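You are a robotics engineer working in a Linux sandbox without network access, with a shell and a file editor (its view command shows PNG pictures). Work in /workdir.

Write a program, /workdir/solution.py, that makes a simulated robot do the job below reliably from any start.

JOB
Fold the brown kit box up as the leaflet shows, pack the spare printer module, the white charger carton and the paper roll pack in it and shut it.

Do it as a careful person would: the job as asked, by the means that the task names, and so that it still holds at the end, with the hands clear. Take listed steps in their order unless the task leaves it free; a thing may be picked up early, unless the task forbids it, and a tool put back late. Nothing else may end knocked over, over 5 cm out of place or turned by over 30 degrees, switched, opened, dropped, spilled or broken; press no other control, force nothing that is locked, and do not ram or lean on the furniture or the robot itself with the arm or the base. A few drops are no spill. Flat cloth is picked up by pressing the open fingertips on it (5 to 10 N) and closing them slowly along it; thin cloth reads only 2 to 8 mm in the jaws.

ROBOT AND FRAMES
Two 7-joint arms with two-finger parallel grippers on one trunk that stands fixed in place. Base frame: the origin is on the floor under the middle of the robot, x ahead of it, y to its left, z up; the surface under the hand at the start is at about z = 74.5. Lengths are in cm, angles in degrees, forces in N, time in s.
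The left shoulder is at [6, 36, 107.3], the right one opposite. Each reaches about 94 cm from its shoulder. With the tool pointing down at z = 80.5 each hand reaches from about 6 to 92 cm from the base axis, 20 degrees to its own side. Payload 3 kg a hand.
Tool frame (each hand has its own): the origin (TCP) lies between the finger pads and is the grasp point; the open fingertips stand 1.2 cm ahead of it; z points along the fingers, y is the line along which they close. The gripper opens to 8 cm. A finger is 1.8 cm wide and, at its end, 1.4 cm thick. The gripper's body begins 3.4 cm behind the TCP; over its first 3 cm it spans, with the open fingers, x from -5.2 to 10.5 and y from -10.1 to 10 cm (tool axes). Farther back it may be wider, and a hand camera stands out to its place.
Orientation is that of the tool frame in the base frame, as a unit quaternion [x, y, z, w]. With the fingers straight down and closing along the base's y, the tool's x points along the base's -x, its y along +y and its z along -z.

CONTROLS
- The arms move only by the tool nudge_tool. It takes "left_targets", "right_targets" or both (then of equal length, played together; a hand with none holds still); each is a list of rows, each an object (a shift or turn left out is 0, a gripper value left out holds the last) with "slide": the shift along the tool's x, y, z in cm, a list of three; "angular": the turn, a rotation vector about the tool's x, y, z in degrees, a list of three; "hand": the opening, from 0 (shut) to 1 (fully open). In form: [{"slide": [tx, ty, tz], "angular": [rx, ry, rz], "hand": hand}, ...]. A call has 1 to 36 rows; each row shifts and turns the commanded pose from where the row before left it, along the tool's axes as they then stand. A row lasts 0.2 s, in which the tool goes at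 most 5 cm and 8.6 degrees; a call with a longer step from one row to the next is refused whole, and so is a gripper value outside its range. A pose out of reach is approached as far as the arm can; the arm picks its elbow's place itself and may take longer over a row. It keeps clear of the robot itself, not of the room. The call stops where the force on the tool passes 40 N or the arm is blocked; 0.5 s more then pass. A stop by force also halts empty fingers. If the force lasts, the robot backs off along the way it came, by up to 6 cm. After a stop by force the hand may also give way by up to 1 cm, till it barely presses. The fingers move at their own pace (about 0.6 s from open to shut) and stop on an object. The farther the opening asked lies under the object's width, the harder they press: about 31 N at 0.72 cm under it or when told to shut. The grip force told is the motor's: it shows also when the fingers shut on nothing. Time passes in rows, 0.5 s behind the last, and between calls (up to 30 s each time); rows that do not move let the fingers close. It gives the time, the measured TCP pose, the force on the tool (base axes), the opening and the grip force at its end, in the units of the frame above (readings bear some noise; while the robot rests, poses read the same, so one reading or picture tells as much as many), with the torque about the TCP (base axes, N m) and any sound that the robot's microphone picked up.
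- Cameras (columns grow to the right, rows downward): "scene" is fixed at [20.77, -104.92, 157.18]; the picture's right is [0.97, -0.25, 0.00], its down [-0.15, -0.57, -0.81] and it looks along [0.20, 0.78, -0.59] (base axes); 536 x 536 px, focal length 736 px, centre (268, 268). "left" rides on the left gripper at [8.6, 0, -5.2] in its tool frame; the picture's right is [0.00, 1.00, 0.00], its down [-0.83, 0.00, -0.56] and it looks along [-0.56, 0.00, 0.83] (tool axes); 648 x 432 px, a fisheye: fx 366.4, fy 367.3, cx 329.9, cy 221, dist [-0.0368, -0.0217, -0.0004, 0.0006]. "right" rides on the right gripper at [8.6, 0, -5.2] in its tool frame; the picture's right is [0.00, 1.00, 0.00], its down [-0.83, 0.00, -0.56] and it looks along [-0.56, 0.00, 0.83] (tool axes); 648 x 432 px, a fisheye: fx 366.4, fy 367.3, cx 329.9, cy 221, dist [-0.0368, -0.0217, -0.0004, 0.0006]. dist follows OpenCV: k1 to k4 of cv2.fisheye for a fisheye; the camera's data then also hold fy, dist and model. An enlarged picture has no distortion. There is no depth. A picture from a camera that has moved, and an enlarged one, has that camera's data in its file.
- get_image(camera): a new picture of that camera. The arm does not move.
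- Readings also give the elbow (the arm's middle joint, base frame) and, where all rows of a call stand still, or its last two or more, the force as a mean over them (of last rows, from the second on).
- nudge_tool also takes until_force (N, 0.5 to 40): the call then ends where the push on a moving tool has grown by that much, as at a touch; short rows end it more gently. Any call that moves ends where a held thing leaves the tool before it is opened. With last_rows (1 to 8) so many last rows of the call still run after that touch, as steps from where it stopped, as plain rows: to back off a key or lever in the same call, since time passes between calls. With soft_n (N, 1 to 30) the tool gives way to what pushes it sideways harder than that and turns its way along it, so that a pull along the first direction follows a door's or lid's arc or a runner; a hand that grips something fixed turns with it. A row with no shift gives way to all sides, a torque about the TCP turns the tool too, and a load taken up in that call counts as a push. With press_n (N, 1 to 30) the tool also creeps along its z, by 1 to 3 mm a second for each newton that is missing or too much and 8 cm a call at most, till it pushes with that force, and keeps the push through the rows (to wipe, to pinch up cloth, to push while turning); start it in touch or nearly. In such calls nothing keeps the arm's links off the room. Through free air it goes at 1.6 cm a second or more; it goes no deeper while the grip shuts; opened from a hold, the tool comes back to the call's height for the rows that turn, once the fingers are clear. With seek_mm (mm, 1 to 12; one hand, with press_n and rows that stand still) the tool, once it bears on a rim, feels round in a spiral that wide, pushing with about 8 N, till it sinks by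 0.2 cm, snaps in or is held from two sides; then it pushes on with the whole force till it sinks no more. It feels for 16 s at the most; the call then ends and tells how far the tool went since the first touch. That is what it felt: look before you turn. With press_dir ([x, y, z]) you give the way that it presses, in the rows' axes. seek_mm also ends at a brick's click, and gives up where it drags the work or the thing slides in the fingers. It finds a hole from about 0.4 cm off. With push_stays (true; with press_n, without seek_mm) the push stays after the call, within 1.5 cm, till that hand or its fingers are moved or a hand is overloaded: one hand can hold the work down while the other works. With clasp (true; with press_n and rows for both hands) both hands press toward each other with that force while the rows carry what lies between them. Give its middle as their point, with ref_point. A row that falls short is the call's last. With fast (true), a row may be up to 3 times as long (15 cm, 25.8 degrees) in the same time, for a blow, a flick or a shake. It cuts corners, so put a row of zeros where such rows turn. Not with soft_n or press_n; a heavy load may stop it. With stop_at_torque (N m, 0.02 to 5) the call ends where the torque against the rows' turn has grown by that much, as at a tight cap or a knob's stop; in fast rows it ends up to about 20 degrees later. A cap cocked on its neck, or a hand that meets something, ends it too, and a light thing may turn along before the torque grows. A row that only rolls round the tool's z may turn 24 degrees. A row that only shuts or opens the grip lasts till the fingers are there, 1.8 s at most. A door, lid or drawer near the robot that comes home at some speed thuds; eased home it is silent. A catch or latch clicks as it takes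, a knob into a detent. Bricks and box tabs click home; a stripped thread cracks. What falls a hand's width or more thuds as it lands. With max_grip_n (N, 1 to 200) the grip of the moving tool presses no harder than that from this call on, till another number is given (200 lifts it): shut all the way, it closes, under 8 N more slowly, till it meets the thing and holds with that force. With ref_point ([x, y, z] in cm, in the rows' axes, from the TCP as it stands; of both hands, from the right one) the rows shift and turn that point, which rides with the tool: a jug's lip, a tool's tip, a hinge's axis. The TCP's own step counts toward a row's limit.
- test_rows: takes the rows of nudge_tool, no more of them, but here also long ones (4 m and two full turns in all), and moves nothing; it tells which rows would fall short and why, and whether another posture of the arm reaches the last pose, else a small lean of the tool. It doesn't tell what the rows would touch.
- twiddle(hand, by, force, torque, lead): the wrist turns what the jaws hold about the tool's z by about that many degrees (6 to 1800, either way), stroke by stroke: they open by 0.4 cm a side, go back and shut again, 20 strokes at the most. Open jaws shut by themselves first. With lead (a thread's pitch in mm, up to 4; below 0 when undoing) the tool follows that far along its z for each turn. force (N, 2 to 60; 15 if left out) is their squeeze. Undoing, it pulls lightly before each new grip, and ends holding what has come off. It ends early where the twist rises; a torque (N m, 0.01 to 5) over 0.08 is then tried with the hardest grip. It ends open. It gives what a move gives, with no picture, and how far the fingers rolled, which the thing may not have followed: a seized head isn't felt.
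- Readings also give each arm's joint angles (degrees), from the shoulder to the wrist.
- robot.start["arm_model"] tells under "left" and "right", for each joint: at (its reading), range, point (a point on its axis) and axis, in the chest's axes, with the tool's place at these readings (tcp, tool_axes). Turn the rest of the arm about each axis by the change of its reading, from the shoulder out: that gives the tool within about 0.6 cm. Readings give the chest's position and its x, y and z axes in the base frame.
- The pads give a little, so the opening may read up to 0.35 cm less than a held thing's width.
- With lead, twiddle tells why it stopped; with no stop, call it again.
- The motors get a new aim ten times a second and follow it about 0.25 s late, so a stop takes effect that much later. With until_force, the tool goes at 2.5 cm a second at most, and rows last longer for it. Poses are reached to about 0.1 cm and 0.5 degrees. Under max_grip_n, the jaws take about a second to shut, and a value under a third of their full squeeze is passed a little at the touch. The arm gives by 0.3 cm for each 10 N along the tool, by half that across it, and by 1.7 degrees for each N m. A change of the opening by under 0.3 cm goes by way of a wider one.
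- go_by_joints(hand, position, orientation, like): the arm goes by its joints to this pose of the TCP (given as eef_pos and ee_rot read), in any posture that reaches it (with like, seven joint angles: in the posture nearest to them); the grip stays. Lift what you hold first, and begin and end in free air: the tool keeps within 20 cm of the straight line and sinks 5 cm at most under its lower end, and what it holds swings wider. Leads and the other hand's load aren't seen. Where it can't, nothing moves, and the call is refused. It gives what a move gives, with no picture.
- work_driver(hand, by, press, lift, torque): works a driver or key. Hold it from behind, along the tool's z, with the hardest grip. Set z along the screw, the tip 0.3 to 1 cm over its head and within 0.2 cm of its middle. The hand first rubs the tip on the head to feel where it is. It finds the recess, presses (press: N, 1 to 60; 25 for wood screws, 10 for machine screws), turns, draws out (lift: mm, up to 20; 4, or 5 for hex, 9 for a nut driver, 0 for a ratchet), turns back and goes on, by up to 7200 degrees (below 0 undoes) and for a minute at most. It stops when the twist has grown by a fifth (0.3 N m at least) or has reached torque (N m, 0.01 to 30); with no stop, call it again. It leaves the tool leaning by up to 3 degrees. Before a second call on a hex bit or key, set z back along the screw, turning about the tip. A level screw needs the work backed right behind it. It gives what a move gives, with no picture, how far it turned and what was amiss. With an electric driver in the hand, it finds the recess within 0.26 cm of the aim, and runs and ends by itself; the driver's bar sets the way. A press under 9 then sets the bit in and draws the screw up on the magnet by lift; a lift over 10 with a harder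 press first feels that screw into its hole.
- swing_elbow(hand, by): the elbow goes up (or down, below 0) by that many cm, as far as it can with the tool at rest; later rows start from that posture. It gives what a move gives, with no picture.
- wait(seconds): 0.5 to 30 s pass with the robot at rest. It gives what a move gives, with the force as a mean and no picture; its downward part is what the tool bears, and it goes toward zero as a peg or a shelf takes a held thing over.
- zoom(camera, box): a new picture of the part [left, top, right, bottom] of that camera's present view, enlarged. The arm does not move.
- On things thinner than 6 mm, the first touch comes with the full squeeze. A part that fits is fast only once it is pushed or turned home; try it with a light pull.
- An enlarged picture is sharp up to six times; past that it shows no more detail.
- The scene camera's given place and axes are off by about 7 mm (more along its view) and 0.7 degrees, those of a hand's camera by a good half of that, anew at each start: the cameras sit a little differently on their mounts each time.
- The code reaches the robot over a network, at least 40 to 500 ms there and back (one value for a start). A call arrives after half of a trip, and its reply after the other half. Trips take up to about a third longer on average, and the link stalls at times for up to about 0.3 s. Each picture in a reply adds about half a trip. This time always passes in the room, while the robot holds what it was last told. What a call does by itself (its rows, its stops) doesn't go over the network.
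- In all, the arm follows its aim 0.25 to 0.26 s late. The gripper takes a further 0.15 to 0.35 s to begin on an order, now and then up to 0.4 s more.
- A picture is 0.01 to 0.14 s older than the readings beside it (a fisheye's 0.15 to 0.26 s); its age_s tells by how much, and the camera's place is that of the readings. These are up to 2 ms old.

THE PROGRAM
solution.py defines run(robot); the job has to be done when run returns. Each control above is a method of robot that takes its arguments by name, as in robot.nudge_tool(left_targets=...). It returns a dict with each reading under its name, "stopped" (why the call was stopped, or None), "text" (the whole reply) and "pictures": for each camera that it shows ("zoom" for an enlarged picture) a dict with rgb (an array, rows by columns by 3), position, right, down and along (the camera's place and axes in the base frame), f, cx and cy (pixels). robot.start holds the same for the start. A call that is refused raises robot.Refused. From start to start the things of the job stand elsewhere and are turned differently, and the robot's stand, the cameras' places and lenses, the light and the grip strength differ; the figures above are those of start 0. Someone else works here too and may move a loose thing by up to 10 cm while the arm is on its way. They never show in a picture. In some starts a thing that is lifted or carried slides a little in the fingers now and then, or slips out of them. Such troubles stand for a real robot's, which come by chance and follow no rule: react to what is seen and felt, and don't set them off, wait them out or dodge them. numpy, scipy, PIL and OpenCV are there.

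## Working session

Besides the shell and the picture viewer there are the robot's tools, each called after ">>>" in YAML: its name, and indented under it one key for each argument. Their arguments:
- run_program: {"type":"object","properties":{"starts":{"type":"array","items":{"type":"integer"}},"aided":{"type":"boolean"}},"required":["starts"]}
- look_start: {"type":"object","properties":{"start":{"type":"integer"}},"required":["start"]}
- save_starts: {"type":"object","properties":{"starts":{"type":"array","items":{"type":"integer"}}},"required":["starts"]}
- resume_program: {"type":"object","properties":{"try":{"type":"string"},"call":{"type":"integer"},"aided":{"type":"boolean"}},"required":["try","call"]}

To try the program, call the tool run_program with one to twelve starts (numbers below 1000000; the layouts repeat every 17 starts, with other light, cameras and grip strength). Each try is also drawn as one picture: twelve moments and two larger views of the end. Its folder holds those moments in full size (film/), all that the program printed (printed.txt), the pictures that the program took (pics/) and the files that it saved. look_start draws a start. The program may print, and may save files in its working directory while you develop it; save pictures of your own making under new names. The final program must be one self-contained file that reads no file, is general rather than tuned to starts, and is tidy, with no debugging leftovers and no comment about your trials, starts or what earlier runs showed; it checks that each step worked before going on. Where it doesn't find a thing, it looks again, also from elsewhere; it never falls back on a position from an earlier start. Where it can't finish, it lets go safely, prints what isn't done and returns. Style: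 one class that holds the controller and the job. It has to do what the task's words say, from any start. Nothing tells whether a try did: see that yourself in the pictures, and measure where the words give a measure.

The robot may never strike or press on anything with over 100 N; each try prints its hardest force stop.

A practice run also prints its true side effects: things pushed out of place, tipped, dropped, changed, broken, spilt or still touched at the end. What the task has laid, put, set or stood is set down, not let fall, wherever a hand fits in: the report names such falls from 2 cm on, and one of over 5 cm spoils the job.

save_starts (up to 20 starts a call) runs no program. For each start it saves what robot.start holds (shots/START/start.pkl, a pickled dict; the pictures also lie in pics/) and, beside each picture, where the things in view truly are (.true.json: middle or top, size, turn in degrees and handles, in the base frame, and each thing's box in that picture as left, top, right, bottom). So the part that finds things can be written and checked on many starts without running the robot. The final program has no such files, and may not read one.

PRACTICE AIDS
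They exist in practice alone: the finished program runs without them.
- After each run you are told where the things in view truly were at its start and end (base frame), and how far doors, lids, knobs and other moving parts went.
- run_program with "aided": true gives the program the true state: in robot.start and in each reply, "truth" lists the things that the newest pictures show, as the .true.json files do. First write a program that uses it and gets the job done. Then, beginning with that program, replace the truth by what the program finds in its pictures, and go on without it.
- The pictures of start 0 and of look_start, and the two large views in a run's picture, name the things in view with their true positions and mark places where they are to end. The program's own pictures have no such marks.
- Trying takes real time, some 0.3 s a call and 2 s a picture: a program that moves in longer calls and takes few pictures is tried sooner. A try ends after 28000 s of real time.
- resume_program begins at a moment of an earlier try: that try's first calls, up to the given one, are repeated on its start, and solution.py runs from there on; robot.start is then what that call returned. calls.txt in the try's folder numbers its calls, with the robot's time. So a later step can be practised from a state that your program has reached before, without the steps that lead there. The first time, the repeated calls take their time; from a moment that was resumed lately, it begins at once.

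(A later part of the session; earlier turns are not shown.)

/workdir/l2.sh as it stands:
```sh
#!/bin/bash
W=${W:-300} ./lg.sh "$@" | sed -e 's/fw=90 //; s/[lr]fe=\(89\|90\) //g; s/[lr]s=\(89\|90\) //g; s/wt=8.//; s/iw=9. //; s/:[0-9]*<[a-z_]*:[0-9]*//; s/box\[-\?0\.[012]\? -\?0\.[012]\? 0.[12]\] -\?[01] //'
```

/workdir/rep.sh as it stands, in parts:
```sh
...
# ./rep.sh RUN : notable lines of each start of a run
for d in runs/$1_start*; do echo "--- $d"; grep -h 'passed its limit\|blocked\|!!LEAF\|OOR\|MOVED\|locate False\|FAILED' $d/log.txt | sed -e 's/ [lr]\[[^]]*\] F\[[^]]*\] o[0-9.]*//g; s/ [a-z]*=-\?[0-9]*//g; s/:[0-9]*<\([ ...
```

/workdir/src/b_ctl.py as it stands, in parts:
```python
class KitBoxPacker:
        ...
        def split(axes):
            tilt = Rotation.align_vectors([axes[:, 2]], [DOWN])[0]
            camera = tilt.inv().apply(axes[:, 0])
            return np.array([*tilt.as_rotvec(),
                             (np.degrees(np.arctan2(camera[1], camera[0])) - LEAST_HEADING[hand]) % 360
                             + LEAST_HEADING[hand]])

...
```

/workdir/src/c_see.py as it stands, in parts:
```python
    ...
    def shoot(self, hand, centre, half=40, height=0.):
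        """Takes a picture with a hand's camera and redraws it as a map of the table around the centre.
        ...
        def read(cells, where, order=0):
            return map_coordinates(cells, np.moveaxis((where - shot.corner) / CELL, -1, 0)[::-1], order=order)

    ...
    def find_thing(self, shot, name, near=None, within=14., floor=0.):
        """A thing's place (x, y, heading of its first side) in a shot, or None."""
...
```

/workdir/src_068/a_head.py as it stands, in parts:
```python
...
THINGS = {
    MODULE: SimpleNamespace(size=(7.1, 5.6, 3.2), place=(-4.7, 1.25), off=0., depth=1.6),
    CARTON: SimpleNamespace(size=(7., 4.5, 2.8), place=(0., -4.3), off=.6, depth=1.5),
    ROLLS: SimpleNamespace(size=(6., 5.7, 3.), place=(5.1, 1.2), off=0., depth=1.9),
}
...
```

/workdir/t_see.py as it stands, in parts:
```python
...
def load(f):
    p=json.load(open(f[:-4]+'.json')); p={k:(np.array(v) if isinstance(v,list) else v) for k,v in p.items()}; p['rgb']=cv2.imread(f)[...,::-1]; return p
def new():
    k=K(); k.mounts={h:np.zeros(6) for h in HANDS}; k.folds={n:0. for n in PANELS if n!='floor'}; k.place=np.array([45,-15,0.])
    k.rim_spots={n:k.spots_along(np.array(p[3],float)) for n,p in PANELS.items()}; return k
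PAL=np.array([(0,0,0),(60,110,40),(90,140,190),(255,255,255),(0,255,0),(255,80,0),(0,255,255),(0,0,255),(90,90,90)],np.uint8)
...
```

>>> run_program:
  starts: [6,7,8,9,10,11]
  aided: true

```text
start 6: the program ran to its end; ended at 603 s after 271 calls; force stops 2, the hardest at 40 N; side effects: kit box left side is still touched; picture: runs/069_start6/film.png
truly, at the start (base frame, cm): brown kit box middle [43.1, -12.7, 74.6], turned 168.0 degrees; spare printer module middle [67.7, -6.2, 76.1], turned 168.0 degrees; brown kit box inside top [43.1, -12.9, 74.8], turned 168.0 degrees; white charger carton middle [51.5, 12.8, 75.9], turned -51.0 degrees; paper roll pack middle [37.4, 15.2, 76.0], turned -96.0 degrees; brown kit box left back ear middle [52.8, -25.5, 74.6], turned to 0.0 degrees (shut 90.0, open 0.0); brown kit box back wall middle [40.8, -23.0, 74.6], turned to -0.0 degrees (shut 90.0, open 0.0); brown kit box left lid wing middle [49.5, -35.4, 74.6], turned to 0.0 degrees (shut 90.0, open 0.0); brown kit box lid middle [38.7, -32.7, 74.6], turned to -0.0 degrees (shut 90.0, open 0.0); brown kit box left side middle [55.0, -15.4, 74.6], turned to 0.0 degrees (shut 90.0, open 0.0); marker pen middle [86.8, 12.0, 75.4], turned 160.0 degrees; brown kit box lid flap middle [36.7, -42.0, 74.6], turned to 0.0 degrees (shut 90.0, open 0.0); brown kit box right back ear middle [28.9, -20.3, 74.6], turned to 0.0 degrees (shut 90.0, open 0.0); brown kit box inner wall middle [46.6, 3.1, 74.6], turned to -0.0 degrees (shut 90.0, open 0.0); brown kit box right lid wing middle [27.7, -30.6, 74.6], turned to 0.0 degrees (shut 90.0, open 0.0); brown kit box right side middle [31.2, -10.1, 74.6], turned to -0.0 degrees (shut 90.0, open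 0.0)
truly, at the end (base frame, cm): brown kit box middle [3.1, 19.3, 16.0], turned 67.0 degrees; spare printer module middle [65.9, 14.0, 76.1], turned 179.0 degrees; brown kit box inside top [3.1, 19.1, 15.9], turned 67.0 degrees; white charger carton middle [51.7, 16.1, 75.9], turned 1.0 degrees; paper roll pack middle [36.8, 16.9, 76.0], turned -90.0 degrees; long card divider middle [49.8, -80.5, 77.0], turned 0.0 degrees; short card divider middle [49.8, -85.0, 77.0], turned 0.0 degrees
truly, parts that move: brown kit box left back ear turns from 90 (shut) to 0 (open) degrees: 0 at the start, -49.4 to 0.2 on the way, -24.8 at the end; brown kit box back wall turns from 90 (shut) to 0 (open) degrees: -0 at the start, -17 to 1.7 on the way, -15.8 at the end; brown kit box left lid wing turns from 90 (shut) to 0 (open) degrees: 0 at the start, 0 to 0.1 on the way, 0.1 at the end; brown kit box lid turns from 90 (shut) to 0 (open) degrees: -0 at the start, -17 to 1.7 on the way, -14.2 at the end; brown kit box left side turns from 90 (shut) to 0 (open) degrees: 0 at the start, 0 to 152.2 on the way, 90 at the end; brown kit box lid flap turns from 90 (shut) to 0 (open) degrees: 0 at the start, 0 to 0.9 on the way, 0.9 at the end; brown kit box right back ear turns from 90 (shut) to 0 (open) degrees: 0 at the start, -53.4 to 0.1 on the way, -27.9 at the end; brown kit box inner wall turns from 90 (shut) to 0 (open) degrees: -0 at the start, -0 to 59.7 on the way, 56.4 at the end
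clear the work area: the printer module is no longer where it was seen
fold and lock the front wall: stopped in row 4 (left hand): the held thing left the tool; the commanded pose is now the measured one
while letting go: the box is not to be seen
while letting go: the box is not to be seen
fold and lock the front wall: stopped in row 8 (left hand): the held thing left the tool; the commanded pose is now the measured one
while letting go: the box is not to be seen
while letting go: the box is not to be seen
fold and lock the front wall: stopped in row 21 (left hand): the held thing left the tool; the commanded pose is now the measured one
while letting go: stopped in row 14 (left hand): the held thing left the tool; the commanded pose is now the measured one
while letting go: the box is not to be seen
fold and lock the front wall: stopped in row 3 (right hand): the force on the tool passed its limit at 40 N (the readings are from after the stop); the commanded pose is now the measured one
while letting go: the box is not to be seen
while letting go: the box is not to be seen
#270 and lock the front wall FAILED [ 39.01 -35.21 105.16] 0
Not done: fold and lock the front wall; fold the near back ear; fold the far back ear; fold the back wall; fold the far wing; fold the flap; fold the near wing; pack the printer module; pack the charger carton; pack the paper roll pack; shut the lid.

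start 7: the program ran to its end; ended at 875 s after 358 calls; force stops 0; side effects: none; picture: runs/069_start7/film.png
truly, at the start (base frame, cm): brown kit box middle [55.0, -20.4, 74.6], turned 153.0 degrees; spare printer module middle [61.0, 24.9, 76.1], turned 99.0 degrees; brown kit box inside top [54.9, -20.5, 74.8], turned 153.0 degrees; white charger carton middle [54.7, 6.5, 75.9], turned 115.0 degrees; paper roll pack middle [44.6, 7.9, 76.0], turned 88.0 degrees; brown kit box right side middle [44.1, -14.8, 74.6], turned to 0.0 degrees (shut 90.0, open 0.0); brown kit box right back ear middle [39.3, -24.0, 74.6], turned to 0.0 degrees (shut 90.0, open 0.0); brown kit box back wall middle [50.1, -29.7, 74.6], turned to -0.0 degrees (shut 90.0, open 0.0); brown kit box right front ear middle [48.9, -5.4, 74.6], turned to -0.0 degrees (shut 90.0, open 0.0); brown kit box front wall middle [59.8, -11.1, 74.6], turned to -0.0 degrees (shut 90.0, open 0.0); brown kit box right lid wing middle [35.5, -33.7, 74.6], turned to 0.0 degrees (shut 90.0, open 0.0); brown kit box lid middle [45.6, -38.5, 74.6], turned to -0.0 degrees (shut 90.0, open 0.0); brown kit box wall top middle [61.1, -8.5, 74.6], turned to -0.0 degrees (shut 90.0, open 0.0); brown kit box left side middle [65.8, -26.0, 74.6], turned to 0.0 degrees (shut 90.0, open 0.0); brown kit box left back ear middle [61.0, -35.2, 74.6], turned to 0.0 degrees (shut 90.0, open 0.0); brown kit box inner wall middle [62.4, -6.0, 74.6], turned to -0.0 degrees (shut 90.0, open 0.0)
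truly, at the end (base frame, cm): brown kit box middle [50.0, -1.6, 74.6], turned 176.0 degrees; spare printer module middle [45.1, 0.1, 76.4], turned 176.0 degrees; brown kit box wall top middle [50.5, 6.0, 79.8], turned to 84.7 degrees (shut 90.0, open 0.0); brown kit box right front ear middle [43.8, 6.5, 77.2], turned to 89.6 degrees (shut 90.0, open 0.0); brown kit box front wall middle [50.6, 6.3, 77.2], turned to 89.5 degrees (shut 90.0, open 0.0); brown kit box inner wall middle [50.5, 5.6, 77.3], turned to 94.5 degrees (shut 90.0, open 0.0); brown kit box lid flap middle [50.5, 5.2, 77.0], turned to 84.9 degrees (shut 90.0, open 0.0); long card divider middle [54.8, -75.5, 77.0], turned 0.0 degrees; brown kit box right side middle [40.3, -0.8, 77.2], turned to 89.7 degrees (shut 90.0, open 0.0); brown kit box lid middle [49.9, -2.3, 79.4], turned to 94.9 degrees (shut 90.0, open 0.0); brown kit box right lid wing middle [40.8, -1.3, 77.4], turned to 92.4 degrees (shut 90.0, open 0.0); short card divider middle [54.8, -80.0, 77.0], turned 0.0 degrees; divider holder middle [54.8, -80.0, 75.4], turned -90.0 degrees; brown kit box left side middle [59.6, -2.3, 77.2], turned to 89.8 degrees (shut 90.0, open 0.0); short card divider middle [54.8, -84.5, 77.0], turned 0.0 degrees
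truly, parts that move: brown kit box right side turns from 90 (shut) to 0 (open) degrees: 0 at the start, -0.3 to 154.1 on the way, 89.7 at the end; brown kit box right back ear turns from 90 (shut) to 0 (open) degrees: 0 at the start, -56.5 to 148.5 on the way, 89.6 at the end; brown kit box back wall turns from 90 (shut) to 0 (open) degrees: -0 at the start, -8.2 to 90.5 on the way, 87.7 at the end; brown kit box right front ear turns from 90 (shut) to 0 (open) degrees: -0 at the start, -53.5 to 152.3 on the way, 89.6 at the end; brown kit box front wall turns from 90 (shut) to 0 (open) degrees: -0 at the start, -0 to 90.5 on the way, 89.5 at the end; brown kit box right lid wing turns from 90 (shut) to 0 (open) degrees: 0 at the start, 0 to 164.4 on the way, 92.4 at the end; brown kit box lid turns from 90 (shut) to 0 (open) degrees: -0 at the start, -0.6 to 94.9 on the way, 94.9 at the end; brown kit box wall top turns from 90 (shut) to 0 (open) degrees: -0 at the start, -0 to 98 on the way, 84.7 at the end
The box is folded, packed and shut.

start 8: the program ran to its end; ended at 129 s after 64 calls; force stops 0; side effects: none; picture: runs/069_start8/film.png
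truly, at the start (base frame, cm): brown kit box middle [52.4, -18.3, 74.6], turned 161.0 degrees; spare printer module middle [75.4, 2.8, 76.1], turned -22.0 degrees; brown kit box inside top [52.4, -18.4, 74.8], turned 161.0 degrees; white charger carton middle [57.1, 8.4, 75.9], turned -5.0 degrees; paper roll pack middle [46.5, 18.2, 76.0], turned 124.0 degrees; brown kit box left side middle [64.0, -22.2, 74.6], turned to 0.0 degrees (shut 90.0, open 0.0); leaflet middle [81.8, -28.6, 87.8], turned -104.0 degrees; brown kit box left back ear middle [60.7, -32.0, 74.6], turned to 0.0 degrees (shut 90.0, open 0.0); brown kit box back wall middle [49.1, -28.2, 74.6], turned to -0.0 degrees (shut 90.0, open 0.0); brown kit box left front ear middle [67.4, -12.2, 74.6], turned to -0.0 degrees (shut 90.0, open 0.0); brown kit box front wall middle [55.8, -8.3, 74.6], turned to -0.0 degrees (shut 90.0, open 0.0); brown kit box wall top middle [56.7, -5.6, 74.6], turned to -0.0 degrees (shut 90.0, open 0.0); brown kit box left lid wing middle [56.4, -41.5, 74.6], turned to 0.0 degrees (shut 90.0, open 0.0); brown kit box inner wall middle [57.6, -2.9, 74.6], turned to -0.0 degrees (shut 90.0, open 0.0); brown kit box lid middle [45.9, -37.6, 74.6], turned to 0.0 degrees (shut 90.0, open 0.0); brown kit box right side middle [40.9, -14.3, 74.6], turned to 0.0 degrees (shut 90.0, open 0.0)
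truly, at the end (base frame, cm): brown kit box middle [52.4, -18.3, 74.6], turned 161.0 degrees; spare printer module middle [75.4, 2.8, 76.1], turned -22.0 degrees; brown kit box inside top [52.4, -18.4, 74.8], turned 161.0 degrees; white charger carton middle [57.1, 8.4, 75.9], turned -5.0 degrees; paper roll pack middle [46.5, 18.2, 76.0], turned 124.0 degrees; brown kit box lid flap middle [42.9, -46.6, 74.6], turned to 0.0 degrees (shut 90.0, open 0.0); brown kit box lid middle [45.9, -37.6, 74.6], turned to 0.0 degrees (shut 90.0, open 0.0); brown kit box left lid wing middle [56.4, -41.5, 74.6], turned to 0.0 degrees (shut 90.0, open 0.0); brown kit box right lid wing middle [35.2, -34.3, 74.6], turned to 0.0 degrees (shut 90.0, open 0.0); brown kit box back wall middle [49.1, -28.2, 74.6], turned to -0.0 degrees (shut 90.0, open 0.0); brown kit box left back ear middle [60.7, -32.0, 74.6], turned to 0.0 degrees (shut 90.0, open 0.0); brown kit box right back ear middle [37.6, -24.2, 74.6], turned to 0.0 degrees (shut 90.0, open 0.0); long card divider middle [49.8, -80.5, 77.0], turned 0.0 degrees; brown kit box left side middle [64.0, -22.2, 74.6], turned to 0.0 degrees (shut 90.0, open 0.0); brown kit box right side middle [40.9, -14.3, 74.6], turned to 0.0 degrees (shut 90.0, open 0.0); brown kit box right front ear middle [44.2, -4.4, 74.6], turned to -0.0 degrees (shut 90.0, open 0.0)
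truly, parts that move: brown kit box left side turns from 90 (shut) to 0 (open) degrees: 0 at the start, 0 to 0 on the way, 0 at the end; brown kit box left back ear turns from 90 (shut) to 0 (open) degrees: 0 at the start, 0 to 0 on the way, 0 at the end; brown kit box back wall turns from 90 (shut) to 0 (open) degrees: -0 at the start, -0 to -0 on the way, -0 at the end; brown kit box left front ear turns from 90 (shut) to 0 (open) degrees: -0 at the start, -0 to -0 on the way, -0 at the end; brown kit box front wall turns from 90 (shut) to 0 (open) degrees: -0 at the start, -0 to -0 on the way, -0 at the end; brown kit box wall top turns from 90 (shut) to 0 (open) degrees: -0 at the start, -0 to -0 on the way, -0 at the end; brown kit box left lid wing turns from 90 (shut) to 0 (open) degrees: 0 at the start, 0 to 0 on the way, 0 at the end; brown kit box inner wall turns from 90 (shut) to 0 (open) degrees: -0 at the start, -0 to -0 on the way, -0 at the end
clear the work area: not to be seen: printer module
clear the work area: not to be seen: printer module
clear the work area: not to be seen: printer module
clear the work area: not to be seen: printer module
#63  the work area FAILED [0.12 0.17 0.64] 
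Not done: clear the work area; fold the near side; fold the far side; fold the far front ear; fold the near front ear; fold and lock the front wall; fold the near back ear; fold the far back ear; fold the back wall; fold the far wing; fold the flap; fold the near wing; pack the printer module; pack the charger carton; pack the paper roll pack; shut the lid.

start 9: the program ran to its end; ended at 584 s after 238 calls; force stops 3, the hardest at 40 N; side effects: none; picture: runs/069_start9/film.png
truly, at the start (base frame, cm): brown kit box middle [44.1, -21.1, 74.6], turned -180.0 degrees; spare printer module middle [61.7, 18.9, 76.1], turned -98.0 degrees; brown kit box inside top [44.1, -21.2, 74.8], turned -180.0 degrees; white charger carton middle [56.8, 3.1, 75.9], turned 105.0 degrees; paper roll pack middle [48.2, 13.7, 76.0], turned 115.0 degrees; brown kit box left back ear middle [56.3, -31.5, 74.6], turned to 0.0 degrees (shut 90.0, open 0.0); brown kit box left side middle [56.4, -21.1, 74.6], turned to 0.0 degrees (shut 90.0, open 0.0); brown kit box back wall middle [44.1, -31.5, 74.6], turned to -0.0 degrees (shut 90.0, open 0.0); brown kit box left lid wing middle [55.3, -41.8, 74.6], turned to 0.0 degrees (shut 90.0, open 0.0); brown kit box left front ear middle [56.3, -10.6, 74.6], turned to -0.0 degrees (shut 90.0, open 0.0); leaflet middle [81.3, -14.9, 87.8], turned -87.0 degrees; brown kit box lid middle [44.1, -41.5, 74.6], turned to 0.0 degrees (shut 90.0, open 0.0); brown kit box front wall middle [44.1, -10.6, 74.6], turned to -0.0 degrees (shut 90.0, open 0.0); brown kit box wall top middle [44.1, -7.7, 74.6], turned to -0.0 degrees (shut 90.0, open 0.0); brown kit box right back ear middle [31.9, -31.5, 74.6], turned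 to 0.0 degrees (shut 90.0, open 0.0); brown kit box right side middle [31.9, -21.1, 74.6], turned to 0.0 degrees (shut 90.0, open 0.0)
truly, at the end (base frame, cm): brown kit box middle [43.1, 7.6, 76.7], turned 179.0 degrees; spare printer module middle [61.7, 18.9, 76.1], turned -98.0 degrees; brown kit box inside top [43.1, 7.4, 76.8], turned 179.0 degrees; white charger carton middle [72.1, 19.1, 75.9], turned -180.0 degrees; paper roll pack middle [48.1, 16.0, 76.0], turned 90.0 degrees; brown kit box inner wall middle [43.3, 16.1, 84.7], turned to 61.8 degrees (shut 90.0, open 0.0); brown kit box wall top middle [43.4, 18.0, 82.8], turned to 18.2 degrees (shut 90.0, open 0.0); brown kit box front wall middle [43.3, 16.7, 80.3], turned to 51.4 degrees (shut 90.0, open 0.0); brown kit box left front ear middle [50.0, 14.6, 80.5], turned to 87.8 degrees (shut 90.0, open 0.0); brown kit box right front ear middle [36.6, 14.9, 80.5], turned to 88.9 degrees (shut 90.0, open 0.0); brown kit box left side middle [52.8, 7.0, 79.2], turned to 90.0 degrees (shut 90.0, open 0.0); brown kit box right side middle [33.5, 7.4, 79.2], turned to 90.3 degrees (shut 90.0, open 0.0); brown kit box lid flap middle [42.5, -22.1, 74.7], turned to 0.9 degrees (shut 90.0, open 0.0); long card divider middle [49.8, -80.5, 77.0], turned 0.0 degrees; brown kit box left back ear middle [53.8, -3.1, 77.5], turned to -25.3 degrees (shut 90.0, open 0.0); brown kit box back wall middle [42.9, -2.7, 75.0], turned to 1.3 degrees (shut 90.0, open 0.0)
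truly, parts that move: brown kit box left back ear turns from 90 (shut) to 0 (open) degrees: 0 at the start, -49.6 to 0.2 on the way, -25.3 at the end; brown kit box left side turns from 90 (shut) to 0 (open) degrees: 0 at the start, 0 to 152.4 on the way, 90 at the end; brown kit box back wall turns from 90 (shut) to 0 (open) degrees: -0 at the start, -3.2 to 12.2 on the way, 1.3 at the end; brown kit box left lid wing turns from 90 (shut) to 0 (open) degrees: 0 at the start, 0 to 1.4 on the way, 1.4 at the end; brown kit box left front ear turns from 90 (shut) to 0 (open) degrees: -0 at the start, -50.7 to 154.1 on the way, 87.8 at the end; brown kit box lid turns from 90 (shut) to 0 (open) degrees: 0 at the start, -2.4 to 23.4 on the way, 8.3 at the end; brown kit box front wall turns from 90 (shut) to 0 (open) degrees: -0 at the start, -0 to 90.5 on the way, 51.4 at the end; brown kit box wall top turns from 90 (shut) to 0 (open) degrees: -0 at the start, -11.6 to 97.8 on the way, 18.2 at the end
fold and lock the front wall: the box is not to be seen
while letting go: the box is not to be seen
while letting go: the box is not to be seen
fold and lock the front wall: stopped in row 8 (left hand): the force on the tool passed its limit at 40 N (the readings are from after the stop); the commanded pose is now the measured one
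fold and lock the front wall: stopped in row 11 (left hand): the force on the tool passed its limit at 40 N (the readings are from after the stop); the commanded pose is now the measured one
while letting go: the box is not to be seen
while letting go: the box is not to be seen
fold and lock the front wall: stopped in row 11 (left hand): the force on the tool passed its limit at 40 N (the readings are from after the stop); the commanded pose is now the measured one
while letting go: the box is not to be seen
while letting go: the box is not to be seen
#237 and lock the front wall FAILED [ 0.98  2.96 -0.91] 89
Not done: fold and lock the front wall; fold the near back ear; fold the far back ear; fold the back wall; fold the far wing; fold the flap; fold the near wing; pack the printer module; pack the charger carton; pack the paper roll pack; shut the lid.

start 10: the program ran to its end; ended at 910 s after 398 calls; force stops 0; side effects: none; picture: runs/069_start10/film.png
truly, at the start (base frame, cm): brown kit box middle [38.9, -19.4, 74.6], turned 170.0 degrees; spare printer module middle [40.9, 14.5, 76.1], turned -178.0 degrees; brown kit box inside top [38.9, -19.6, 74.8], turned 170.0 degrees; white charger carton middle [68.3, 12.6, 75.9], turned -122.0 degrees; paper roll pack middle [34.3, 4.5, 76.0], turned 163.0 degrees; brown kit box left back ear middle [49.0, -31.8, 74.6], turned to 0.0 degrees (shut 90.0, open 0.0); brown kit box left side middle [50.9, -21.6, 74.6], turned to 0.0 degrees (shut 90.0, open 0.0); brown kit box back wall middle [37.0, -29.7, 74.6], turned to -0.0 degrees (shut 90.0, open 0.0); brown kit box left lid wing middle [46.1, -41.8, 74.6], turned to 0.0 degrees (shut 90.0, open 0.0); brown kit box lid middle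 [35.2, -39.5, 74.6], turned to -0.0 degrees (shut 90.0, open 0.0); brown kit box left front ear middle [52.8, -11.3, 74.6], turned to -0.0 degrees (shut 90.0, open 0.0); brown kit box front wall middle [40.8, -9.1, 74.6], turned to -0.0 degrees (shut 90.0, open 0.0); brown kit box right back ear middle [25.0, -27.5, 74.6], turned to 0.0 degrees (shut 90.0, open 0.0); brown kit box right side middle [26.9, -17.2, 74.6], turned to 0.0 degrees (shut 90.0, open 0.0); brown kit box wall top middle [41.3, -6.2, 74.6], turned to -0.0 degrees (shut 90.0, open 0.0); brown kit box right lid wing middle [24.2, -37.8, 74.6], turned to 0.0 degrees (shut 90.0, open 0.0)
truly, at the end (base frame, cm): brown kit box middle [50.3, -1.1, 74.6], turned 177.0 degrees; spare printer module middle [45.6, 0.3, 76.4], turned 179.0 degrees; brown kit box wall top middle [50.7, 6.4, 79.8], turned to 90.3 degrees (shut 90.0, open 0.0); brown kit box front wall middle [50.7, 6.8, 77.2], turned to 89.4 degrees (shut 90.0, open 0.0); brown kit box inner wall middle [50.7, 6.1, 77.2], turned to 88.9 degrees (shut 90.0, open 0.0); brown kit box lid flap middle [50.7, 5.6, 77.0], turned to 84.9 degrees (shut 90.0, open 0.0); long card divider middle [44.8, -75.5, 77.0], turned 0.0 degrees; brown kit box right side middle [40.7, -0.7, 77.2], turned to 89.9 degrees (shut 90.0, open 0.0); brown kit box lid middle [50.3, -1.9, 79.4], turned to 94.9 degrees (shut 90.0, open 0.0); brown kit box right lid wing middle [41.2, -1.2, 77.4], turned to 92.6 degrees (shut 90.0, open 0.0); short card divider middle [44.8, -80.0, 77.0], turned 0.0 degrees; divider holder middle [44.8, -80.0, 75.4], turned -90.0 degrees; brown kit box left side middle [60.0, -1.6, 77.2], turned to 89.7 degrees (shut 90.0, open 0.0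); short card divider middle [44.8, -84.5, 77.0], turned 0.0 degrees; brown kit box right back ear middle [43.2, -8.4, 77.2], turned to 89.5 degrees (shut 90.0, open 0.0); leaflet middle [77.7, -23.0, 87.8], turned -99.0 degrees
truly, parts that move: brown kit box left back ear turns from 90 (shut) to 0 (open) degrees: 0 at the start, -50.3 to 150.4 on the way, 89.5 at the end; brown kit box left side turns from 90 (shut) to 0 (open) degrees: 0 at the start, 0 to 152.8 on the way, 89.7 at the end; brown kit box back wall turns from 90 (shut) to 0 (open) degrees: -0 at the start, -6.7 to 90.5 on the way, 87.7 at the end; brown kit box left lid wing turns from 90 (shut) to 0 (open) degrees: 0 at the start, -0.1 to 164.2 on the way, 92 at the end; brown kit box lid turns from 90 (shut) to 0 (open) degrees: -0 at the start, -0.6 to 94.9 on the way, 94.9 at the end; brown kit box left front ear turns from 90 (shut) to 0 (open) degrees: -0 at the start, -51.9 to 154.9 on the way, 89.6 at the end; brown kit box front wall turns from 90 (shut) to 0 (open) degrees: -0 at the start, -0 to 90.5 on the way, 89.4 at the end; brown kit box right back ear turns from 90 (shut) to 0 (open) degrees: 0 at the start, -49.9 to 156.9 on the way, 89.5 at the end
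fold the near side: the box does not slide to its station
The box is folded, packed and shut.

start 11: the program ran to its end; ended at 124 s after 64 calls; force stops 0; side effects: none; picture: runs/069_start11/film.png
truly, at the start (base frame, cm): brown kit box middle [55.3, -18.0, 74.6], turned 152.0 degrees; spare printer module middle [79.8, 5.6, 76.1], turned -58.0 degrees; brown kit box inside top [55.2, -18.1, 74.8], turned 152.0 degrees; white charger carton middle [51.5, 10.4, 75.9], turned 99.0 degrees; paper roll pack middle [48.8, 21.8, 76.0], turned 40.0 degrees; brown kit box back wall middle [50.4, -27.2, 74.6], turned to -0.0 degrees (shut 90.0, open 0.0); brown kit box left side middle [66.1, -23.6, 74.6], turned to 0.0 degrees (shut 90.0, open 0.0); brown kit box front wall middle [60.1, -8.7, 74.6], turned to -0.0 degrees (shut 90.0, open 0.0); brown kit box right side middle [44.5, -12.3, 74.6], turned to 0.0 degrees (shut 90.0, open 0.0); brown kit box left back ear middle [61.3, -32.9, 74.6], turned to 0.0 degrees (shut 90.0, open 0.0); brown kit box wall top middle [61.5, -6.1, 74.6], turned to -0.0 degrees (shut 90.0, open 0.0); brown kit box right back ear middle [39.6, -21.5, 74.6], turned to 0.0 degrees (shut 90.0, open 0.0); brown kit box left front ear middle [71.0, -14.3, 74.6], turned to -0.0 degrees (shut 90.0, open 0.0); brown kit box inner wall middle [62.8, -3.6, 74.6], turned to -0.0 degrees (shut 90.0, open 0.0); brown kit box right front ear middle [49.4, -3.0, 74.6], turned to -0.0 degrees (shut 90.0, open 0.0); brown kit box lid middle [45.8, -36.1, 74.6], turned to -0.0 degrees (shut 90.0, open 0.0)
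truly, at the end (base frame, cm): brown kit box middle [55.3, -18.0, 74.6], turned 152.0 degrees; spare printer module middle [79.8, 5.6, 76.1], turned -58.0 degrees; brown kit box inside top [55.2, -18.1, 74.8], turned 152.0 degrees; white charger carton middle [51.5, 10.4, 75.9], turned 99.0 degrees; paper roll pack middle [48.8, 21.8, 76.0], turned 40.0 degrees; brown kit box lid flap middle [41.4, -44.5, 74.6], turned to 0.0 degrees (shut 90.0, open 0.0); brown kit box lid middle [45.8, -36.1, 74.6], turned to -0.0 degrees (shut 90.0, open 0.0); brown kit box left lid wing middle [55.5, -41.5, 74.6], turned to 0.0 degrees (shut 90.0, open 0.0); brown kit box right lid wing middle [35.8, -31.2, 74.6], turned to 0.0 degrees (shut 90.0, open 0.0); brown kit box back wall middle [50.4, -27.2, 74.6], turned to -0.0 degrees (shut 90.0, open 0.0); brown kit box left back ear middle [61.3, -32.9, 74.6], turned to 0.0 degrees (shut 90.0, open 0.0); brown kit box right back ear middle [39.6, -21.5, 74.6], turned to 0.0 degrees (shut 90.0, open 0.0); long card divider middle [54.8, -75.5, 77.0], turned 0.0 degrees; short card divider middle [54.8, -80.0, 77.0], turned 0.0 degrees; brown kit box left side middle [66.1, -23.6, 74.6], turned to 0.0 degrees (shut 90.0, open 0.0); brown kit box right front ear middle [49.4, -3.0, 74.6], turned to -0.0 degrees (shut 90.0, open 0.0)
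truly, parts that move: brown kit box back wall turns from 90 (shut) to 0 (open) degrees: -0 at the start, -0 to -0 on the way, -0 at the end; brown kit box left side turns from 90 (shut) to 0 (open) degrees: 0 at the start, 0 to 0 on the way, 0 at the end; brown kit box front wall turns from 90 (shut) to 0 (open) degrees: -0 at the start, -0 to -0 on the way, -0 at the end; brown kit box right side turns from 90 (shut) to 0 (open) degrees: 0 at the start, 0 to 0 on the way, 0 at the end; brown kit box left back ear turns from 90 (shut) to 0 (open) degrees: 0 at the start, 0 to 0 on the way, 0 at the end; brown kit box wall top turns from 90 (shut) to 0 (open) degrees: -0 at the start, -0 to -0 on the way, -0 at the end; brown kit box right back ear turns from 90 (shut) to 0 (open) degrees: 0 at the start, 0 to 0 on the way, 0 at the end; brown kit box left front ear turns from 90 (shut) to 0 (open) degrees: -0 at the start, -0 to -0 on the way, -0 at the end
clear the work area: not to be seen: printer module
clear the work area: not to be seen: printer module
clear the work area: not to be seen: printer module
clear the work area: not to be seen: printer module
#63  the work area FAILED [0.04 0.06 0.43] 
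Not done: clear the work area; fold the near side; fold the far side; fold the far front ear; fold the near front ear; fold and lock the front wall; fold the near back ear; fold the far back ear; fold the back wall; fold the far wing; fold the flap; fold the near wing; pack the printer module; pack the charger carton; pack the paper roll pack; shut the lid.
```

```bash
cd /workdir; cat lg.sh; for s in 6 9; do echo "--- $s"; awk '/== fold and lock/{f=1} f' runs/069_start$s/log.txt | sed -e 's/[lr]fe=\(89\|90\) //g; s/[lr]s=\(89\|90\) //g; s/[lr]be=-2. //g; s/<[a-z_]*:[0-9]*//; s/the commanded pose.*//' | grep -v 'shoot' | sed -n '13,31p' | cut -c1-200; done
```

```text
#!/bin/bash
# ./lg.sh run from to : the log lines of these calls, shortened
d=$(ls -d runs/$1* | head -1); [ -n "$4" ] && d=runs/$1_start$4
awk -v a=$2 -v b=$3 '/^#/{n=substr($1,2)+0} n>=a && n<=b' $d/log.txt | grep -v 'shoot:' | sed -e 's/STOP stopped in row \([0-9]*\) (\([lr]\)[a-z]* hand): the force on the tool changed.*/TOUCH\1\2/' -e 's/STOP stopped in row \([0-9]*\) (\([lr]\)[a-z]* hand): the force on the tool passed.*/FORCESTOP\1\2/' -e 's/  */ /g' -e 's/\[ /[/g' -e 's/ \]/]/g' | cut -c1-${W:-260}
--- 6
#189 421 peel:903 l[ 0.16 19.59  1.32] F[ 0.6 -0.   0.4] o2.0 box[0.1 0.  0.1] -0 rs=91 STOP stopped in row 5 (left hand): the force on the tool changed by as much as was asked; 
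#190 422 peel:908 l[ 0.18 19.54  1.28] F[-0.4  4.2  1.2] o1.96 box[0.1 0.  0.1] -0 rs=91
#191 424 peel:914 l[-0.05 19.52  1.52] F[1.4 6.1 1. ] o2.0 box[0.1 0.  0.1] -0 fw=2 rs=91 wt=1
#192 427 peel:921 l[ 0.1  18.52  5.44] F[-0.3  1.  -1.9] o1.99 box[0.1 0.  0.2] -0 fw=18 iw=8 rs=91 wt=9
#193 432 fold_front_wall:1001 l[0.1  5.48 7.32] F[-0.2  1.2  7.6] o2.02 box[0.1 0.  0.1] -0 fw=90 iw=11 lfe=92 rfe=92 rs=91 wt=67
#194 435 fold_front_wall:1006 l[ 0.13 15.08  8.1 ] F[0.2 0.5 0.1] o2.02 box[0.1 0.  0.1] -0 fw=47 iw=2 rs=91 wt=33
#195 436 fold_front_wall:1008 l[ 0.18 17.06 12.98] F[-0.5  0.3  0.1] o2.02 box[0.1 0.  0.1] -0 fw=47 iw=2 rs=91 wt=33
#196 440 fold_front_wall:1010 l[-3.3  18.13  8.46] F[-0.5 -0.4 -0.1] o4.3 box[0.1 0.  0.1] -0 fw=47 iw=2 rs=91 wt=33
#197 441 fold_front_wall:1010 l[-3.19 17.93  7.53] F[-0.3  0.8 -0.6] o4.3 box[0.1 0.  0.1] -0 fw=47 iw=2 rs=91 wt=33
#198 448 fold_front_wall:1011 l[-3.22  6.05  2.34] F[ 0.1 -2.9  1.9] o4.39 box[0.1 0.  0.1] -0 fw=90 iw=43 rs=91 wt=98
#199 449 fold_front_wall:1015 l[-3.24  6.47  2.32] F[ 2.2 -4.   0.5] o3.28 box[0.1 0.  0.1] -0 fw=90 iw=53 rs=91 wt=98 STOP stopped in row 4 (left hand): the held thing left the tool; 
#200 451 unpin:333 l[-3.32  6.47  3.08] F[-2.4  2.1 -1.7] o3.31 box[0.1 0.  0.2] -0 fw=89 iw=49 rs=91 wt=96
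#201 452 unpin:333 r[ 3.23 -9.95  1.6 ] F[ 0.2 -1.2 -0.2] o7.97 box[0.2 0.  0.2] -0 fw=89 iw=48 rs=91 wt=97
#202 457 let_go:343 l[-4.34 45.68 26.19] F[-0.4  0.8 -0.3] o3.3 r[  6.22 -31.38  26.04] F[ 0.3  0.2 -0. ] o7.97 box[-2.9 41.6 17.8] 8 bw=1 fw=87 iw=41 l=2 rs=91 wt=88
#203 460 look:640 l[-4.33 45.74 25.87] F[ 0.3 -0.1 -0.2] o3.3 r[ 1.87 -6.91 29.31] F[0.1 1.  0. ] o7.97 box[-3.  41.6 17.4] 8 bw=2 fw=87 iw=41 l=2 rs=91 wt=88
   locate False [ 42.11 -15.91  -7.84] share 0.00 ns=90 nbe=-25 nfe=89 fs=90 fbe=-25 ffe=89
#205 463 look:640 l[-4.51 45.73 25.97] F[-0.3  0.2 -0.5] o3.31 r[ 1.18 -5.97 37.02] F[0.2 0.2 0.3] o7.97 box[-3.1 41.7 17.5] 8 bw=2 fw=86 iw=41 l=2 rs=91 wt=88
   locate False [ 42.11 -15.91  -7.84] share 0.00 ns=90 nbe=-25 nfe=89 fs=90 fbe=-25 ffe=89
#207 468 look:640 l[-4.32 45.79 26.06] F[ 0.1  0.3 -0.4] o3.3 r[ 1.02 -7.58 41.06] F[ 0.1  0.1 -0. ] o7.97 box[-3.  41.7 17.6] 7 bw=2 fw=86 iw=40 l=2 rs=91 wt=87
--- 9
#150 359 peel:921 l[ 0.04 18.61  5.57] F[ 0.2  1.3 -0.2] o1.99 box[0.1 0.1 0.2] 0 fw=19 iw=8 lfe=88 rs=91 wt=9
#151 364 fold_front_wall:1001 l[0.08 5.44 7.13] F[-0.3  3.3  6.4] o1.99 box[0.1 0.1 0.1] 0 fw=90 iw=10 rs=91 wt=73
#152 367 fold_front_wall:1006 l[-0.03 15.11  7.96] F[0.5 0.4 0. ] o1.99 box[0.1 0.1 0.1] 0 fw=47 iw=2 lfe=88 rs=91 wt=36
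#153 368 fold_front_wall:1008 l[ 0.03 17.2  12.92] F[0.1 0.9 0. ] o1.99 box[0.1 0.1 0.1] 0 fw=47 iw=2 lfe=88 rs=91 wt=36
#154 372 fold_front_wall:1010 l[-3.28 18.08  8.25] F[-0.4  0.6  0.2] o4.28 box[0.1 0.1 0.1] 0 fw=47 iw=2 lfe=88 rs=91 wt=36
#155 373 fold_front_wall:1010 l[-3.32 17.93  7.57] F[ 0.9 -0.4 -0.1] o4.28 box[0.1 0.1 0.1] 0 fw=47 iw=2 lfe=88 rs=91 wt=36
#156 380 fold_front_wall:1011 l[-3.26  6.06  2.4 ] F[ 0.1 -0.2  1. ] o4.21 box[0.1 0.1 0.1] 0 fw=90 iw=43 wt=98
#157 382 fold_front_wall:1015 l[-3.29  6.34  2.23] F[ 0.4 -7.5  0.2] o4.27 box[0.2 0.2 0.1] -1 fw=85 iw=74 wt=64
#158 384 fold_front_wall:1015 l[-3.23  6.63  2.22] F[  4.3 -15.1  -0.4] o4.26 box[0.1 0.4 0.1] -1 fw=85 iw=76 wt=62
#159 385 fold_front_wall:1015 l[-3.19  6.83  2.28] F[  5.5 -18.5  -1.2] o4.22 box[0.2 0.6 0.2] -1 fw=85 iw=80 wt=58
#160 387 fold_front_wall:1016 l[-3.21  6.89  2.32] F[  6.4 -19.2  -0.1] o4.19 box[0.2 0.6 0.2] -1 fw=84 iw=85 wt=54
#161 389 fold_front_wall:1020 l[-3.2   7.02  2.4 ] F[  6.8 -17.5  -2.8] o4.12 box[0.2 0.6 0.2] -1 fw=85 iw=92 wt=48
#162 391 fold_front_wall:1021 l[-3.2   7.06  2.41] F[  6.3 -16.6  -2.8] o4.05 box[0.2 0.7 0.2] -1 fw=85 iw=97 wt=43
#163 394 fold_front_wall:1022 l[-3.18  7.1   2.3 ] F[-2.9 -6.2 23.9] o4.01 box[0.2 0.7 0.1] -1 fw=85 iw=98 wt=43
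#164 397 fold_front_wall:1023 l[-3.16  7.06  2.31] F[-3.  -5.9 25.4] o4.09 box[0.2 0.7 0.1] -1 fw=85 iw=95 wt=45
#165 399 fold_front_wall:1020 l[-3.16  7.09  2.31] F[  2.6 -12.    4.7] o3.96 box[0.2 0.7 0.1] -1 fw=85 iw=99 wt=42
#166 401 fold_front_wall:1021 l[-3.17  7.1   2.32] F[  2.  -11.6   6.8] o3.98 box[0.2 0.7 0.1] -1 fw=85 iw=102 wt=39
#167 405 fold_front_wall:1022 l[-3.1   7.09  2.32] F[-3.5 -6.1 25.9] o3.96 box[0.2 0.6 0.1] -1 fw=85 iw=102 wt=39
#168 407 fold_front_wall:1023 l[-3.08  7.05  2.33] F[-0.3 -6.7 25. ] o4.07 box[0.2 0.6 0.1] -1 fw=85 iw=98 wt=42
```

```bash
cd /workdir && cat > t_find.py <<'EOF'
import glob,json,re,pickle
exec(open('t_see.py').read().split("if __name__")[0])
class FakeRobot:
    def get_image(s,camera): return {'pictures':{camera:s.p}}
ims=[]
for n in (8,11):
    d=f'runs/069_start{n}'
    st=sorted(glob.glob(d+'/state_*.pkl'),key=lambda f:int(re.findall(r'\d+',f)[-1]))[-1]
    for f,t in zip(sorted(glob.glob(d+'/pics/*_left.png'))[4:7],((52, 14),(58, 0),(50, 26))):
        k=new(); k.__dict__.update(pickle.load(open(st,'rb'))[0]); k.robot=FakeRobot(); k.robot.p=load(f); k.reply={'left_opening':8}
        shot=k.shoot('left',t); print(f,k.robot.p['position'],[k.find_thing(shot,m) for m in THINGS])
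        ims.append(cv2.hconcat([cv2.resize(PAL[shot.classes],(256,256),interpolation=cv2.INTER_AREA),cv2.resize(k.robot.p['rgb'][...,::-1].copy(),(384,256))]))
cv2.imwrite('pics/v.png',cv2.vconcat([cv2.hconcat([ims[a],ims[b]]) for a,b in ((0,1),(3,4))]))
EOF
python3 t_find.py; grep -c . runs/069_start10/log.txt; grep 'locate\|==\|drag' runs/069_start10/log.txt | sed -n 3,45p | sed -e 's/ [lr]\[[^]]*\] F/ F/g; s/ o0.0//g; s/:[0-9]*<[a-z_]*:[0-9]*//' | cut -c1-110
```

```text
runs/069_start8/pics/016_left.png [ 35.97  13.85 120.04] [None, array([ 57.14,   8.48, 175.42]), array([46.46, 18.24, 33.54])]
runs/069_start8/pics/018_left.png [ 42.1    0.09 119.84] [None, array([ 57.07,   8.47, 175.69]), array([46.36, 18.25, 35.01])]
runs/069_start8/pics/021_left.png [ 34.21  26.18 120.07] [None, array([ 57.1 ,   8.52, 175.59]), array([46.43, 18.27, 34.46])]
runs/069_start11/pics/016_left.png [ 36.18  14.02 119.91] [None, array([51.48, 10.3 , 99.67]), array([ 48.9 ,  21.69, 130.62])]
runs/069_start11/pics/018_left.png [ 42.27   0.11 119.96] [None, array([51.54, 10.28, 98.79]), array([ 48.93,  21.69, 130.  ])]
runs/069_start11/pics/021_left.png [ 34.44  26.01 120.17] [None, array([51.5 , 10.31, 99.39]), array([ 48.89,  21.72, 129.7 ])]
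484
== fold the near side at 44
#45 86 drag F[ 0.6 -0.8  0.4]1 F[ 0.2 -0.4  0.2]1 box[-0.   0.   0.1] 0 
#52 99 drag F[ 0.3  0.2 -0.3]1 F[-0.8  0.9  0. ]1 box[-1.5 -0.7  0.2] -4 
   locate True [ 40.34 -10.64  -8.47] share 1.00 
#55 106 drag F[ 0.2 -0.2  0.3]1 F[0.  0.5 0. ]1 box[0.1 0.  0.2] -1 
#61 118 drag F[-0.1 -0.   0.2]1 F[ 0.7  0.4 -0.6]1 box[-1.9 -0.9  0.2] -6 
   locate True [ 41.05 -10.24  -8.98] share 1.00 
#64 124 drag F[-0.3 -0.7  0.5]1 F[ 0.1 -0.8 -0.1] box[0.  0.  0.2] -0 
#70 135 drag F[0.2 0.5 0.9]1 F[-0.2  0.8  0. ] box[-2.5 -1.3  0.2] -9 
   locate True [ 41.41 -10.34  -9.74] share 1.00 
#73 142 drag F[-0.9  0.3  0.1]1 F[0.5 0.2 0.2] box[ 0.  -0.1  0.2] -0 
#79 153 drag F[-1.3 -0.7 -0.5]1 F[-0.2 -0.5 -0.4] box[-2.9 -1.5  0.2] -11 
   locate True [ 41.68 -10.27  -9.53] share 1.00 
#82 160 drag F[ 0.4 -0.4 -0.3]1 F[0.3 0.4 0.6] box[ 0.  -0.   0.2] -0 
#88 171 drag F[0.3 0.7 0.5]1 F[-1.3  0.7 -0.6] box[-1.4 -0.9  0.2] -5 
   locate True [43.43 -9.44 -1.92] share 1.00 
   locate True [43.5  -9.49 -1.98] share 1.00 ns=3
#94 184 drag F[-0.   0.1  0.6]1 F[-0.3 -0.4  0.4] box[-0.  -0.   0.2] -0 
#99 192 drag F[ 0.1  0.5 -0.4]1 F[ 0.1 -0.1  0.6] box[0.5 0.  0.2] -1 
   locate True [42.41 -9.96 -5.51] share 1.00 ns=3
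   locate True [42.65 -9.9  -6.1 ] share 0.95 ns=90 nbe=-25 nfe=-25
== fold the far side at 122
   locate True [ 42.06 -15.79  -7.78] share 1.00 ns=90 nbe=-25 nfe=-25
   locate True [ 41.91 -15.91  -8.04] share 0.96 ns=90 nbe=-25 nfe=-25 fs=90 fbe=-25 ffe=-25
== fold the far front ear at 152
   locate True [ 41.84 -15.91  -7.86] share 0.95 ns=90 nbe=-25 nfe=-25 fs=90 fbe=-25 ffe=89
== fold the near front ear at 169
   locate True [ 41.9  -15.89  -7.93] share 0.99 ns=90 nbe=-25 nfe=89 fs=90 fbe=-25 ffe=89
== fold and lock the front wall at 186
   locate True [ 42.04 -15.84  -8.24] share 0.99 fw=89 ns=90 nbe=-25 nfe=89 fs=90 fbe=-25 ffe=89
== fold the near back ear at 216
   locate True [ 42.01 -15.86  -8.04] share 0.99 fw=89 ns=90 nbe=85 nfe=89 fs=90 fbe=-25 ffe=89
== fold the far back ear at 227
   locate True [ 42.2  -15.98  -7.74] share 0.98 fw=89 ns=90 nbe=85 nfe=89 fs=90 fbe=84 ffe=89
== fold the back wall at 238
   locate True [42.84 -7.97 -5.59] share 0.99 fw=89 ns=90 nbe=85 nfe=89 fs=90 fbe=84 ffe=89
   locate True [43.16 -8.1  -4.97] share 0.99 fw=89 bw=9 l=-1 ns=90 nbe=85 nfe=89 fs=90 fbe=84 ffe=89
== fold the far wing at 263
   locate True [42.87 -8.1  -6.09] share 0.99 fw=89 bw=3 l=1 ns=90 nbe=85 nfe=89 fs=90 fw=94 fbe=84 ffe=89
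== fold the flap at 280
   locate True [49.92 -1.77 -4.37] share 0.99 fw=89 bw=4 l=1 ns=90 nbe=85 nfe=89 fs=90 fw=94 fbe=84 ffe=89
   locate True [49.92 -1.67 -4.18] share 1.00 fw=89 bw=4 l=3 f=63 ns=90 nbe=85 nfe=89 fs=90 fw=94 fbe=84 ffe=8
== fold the near wing at 296
```

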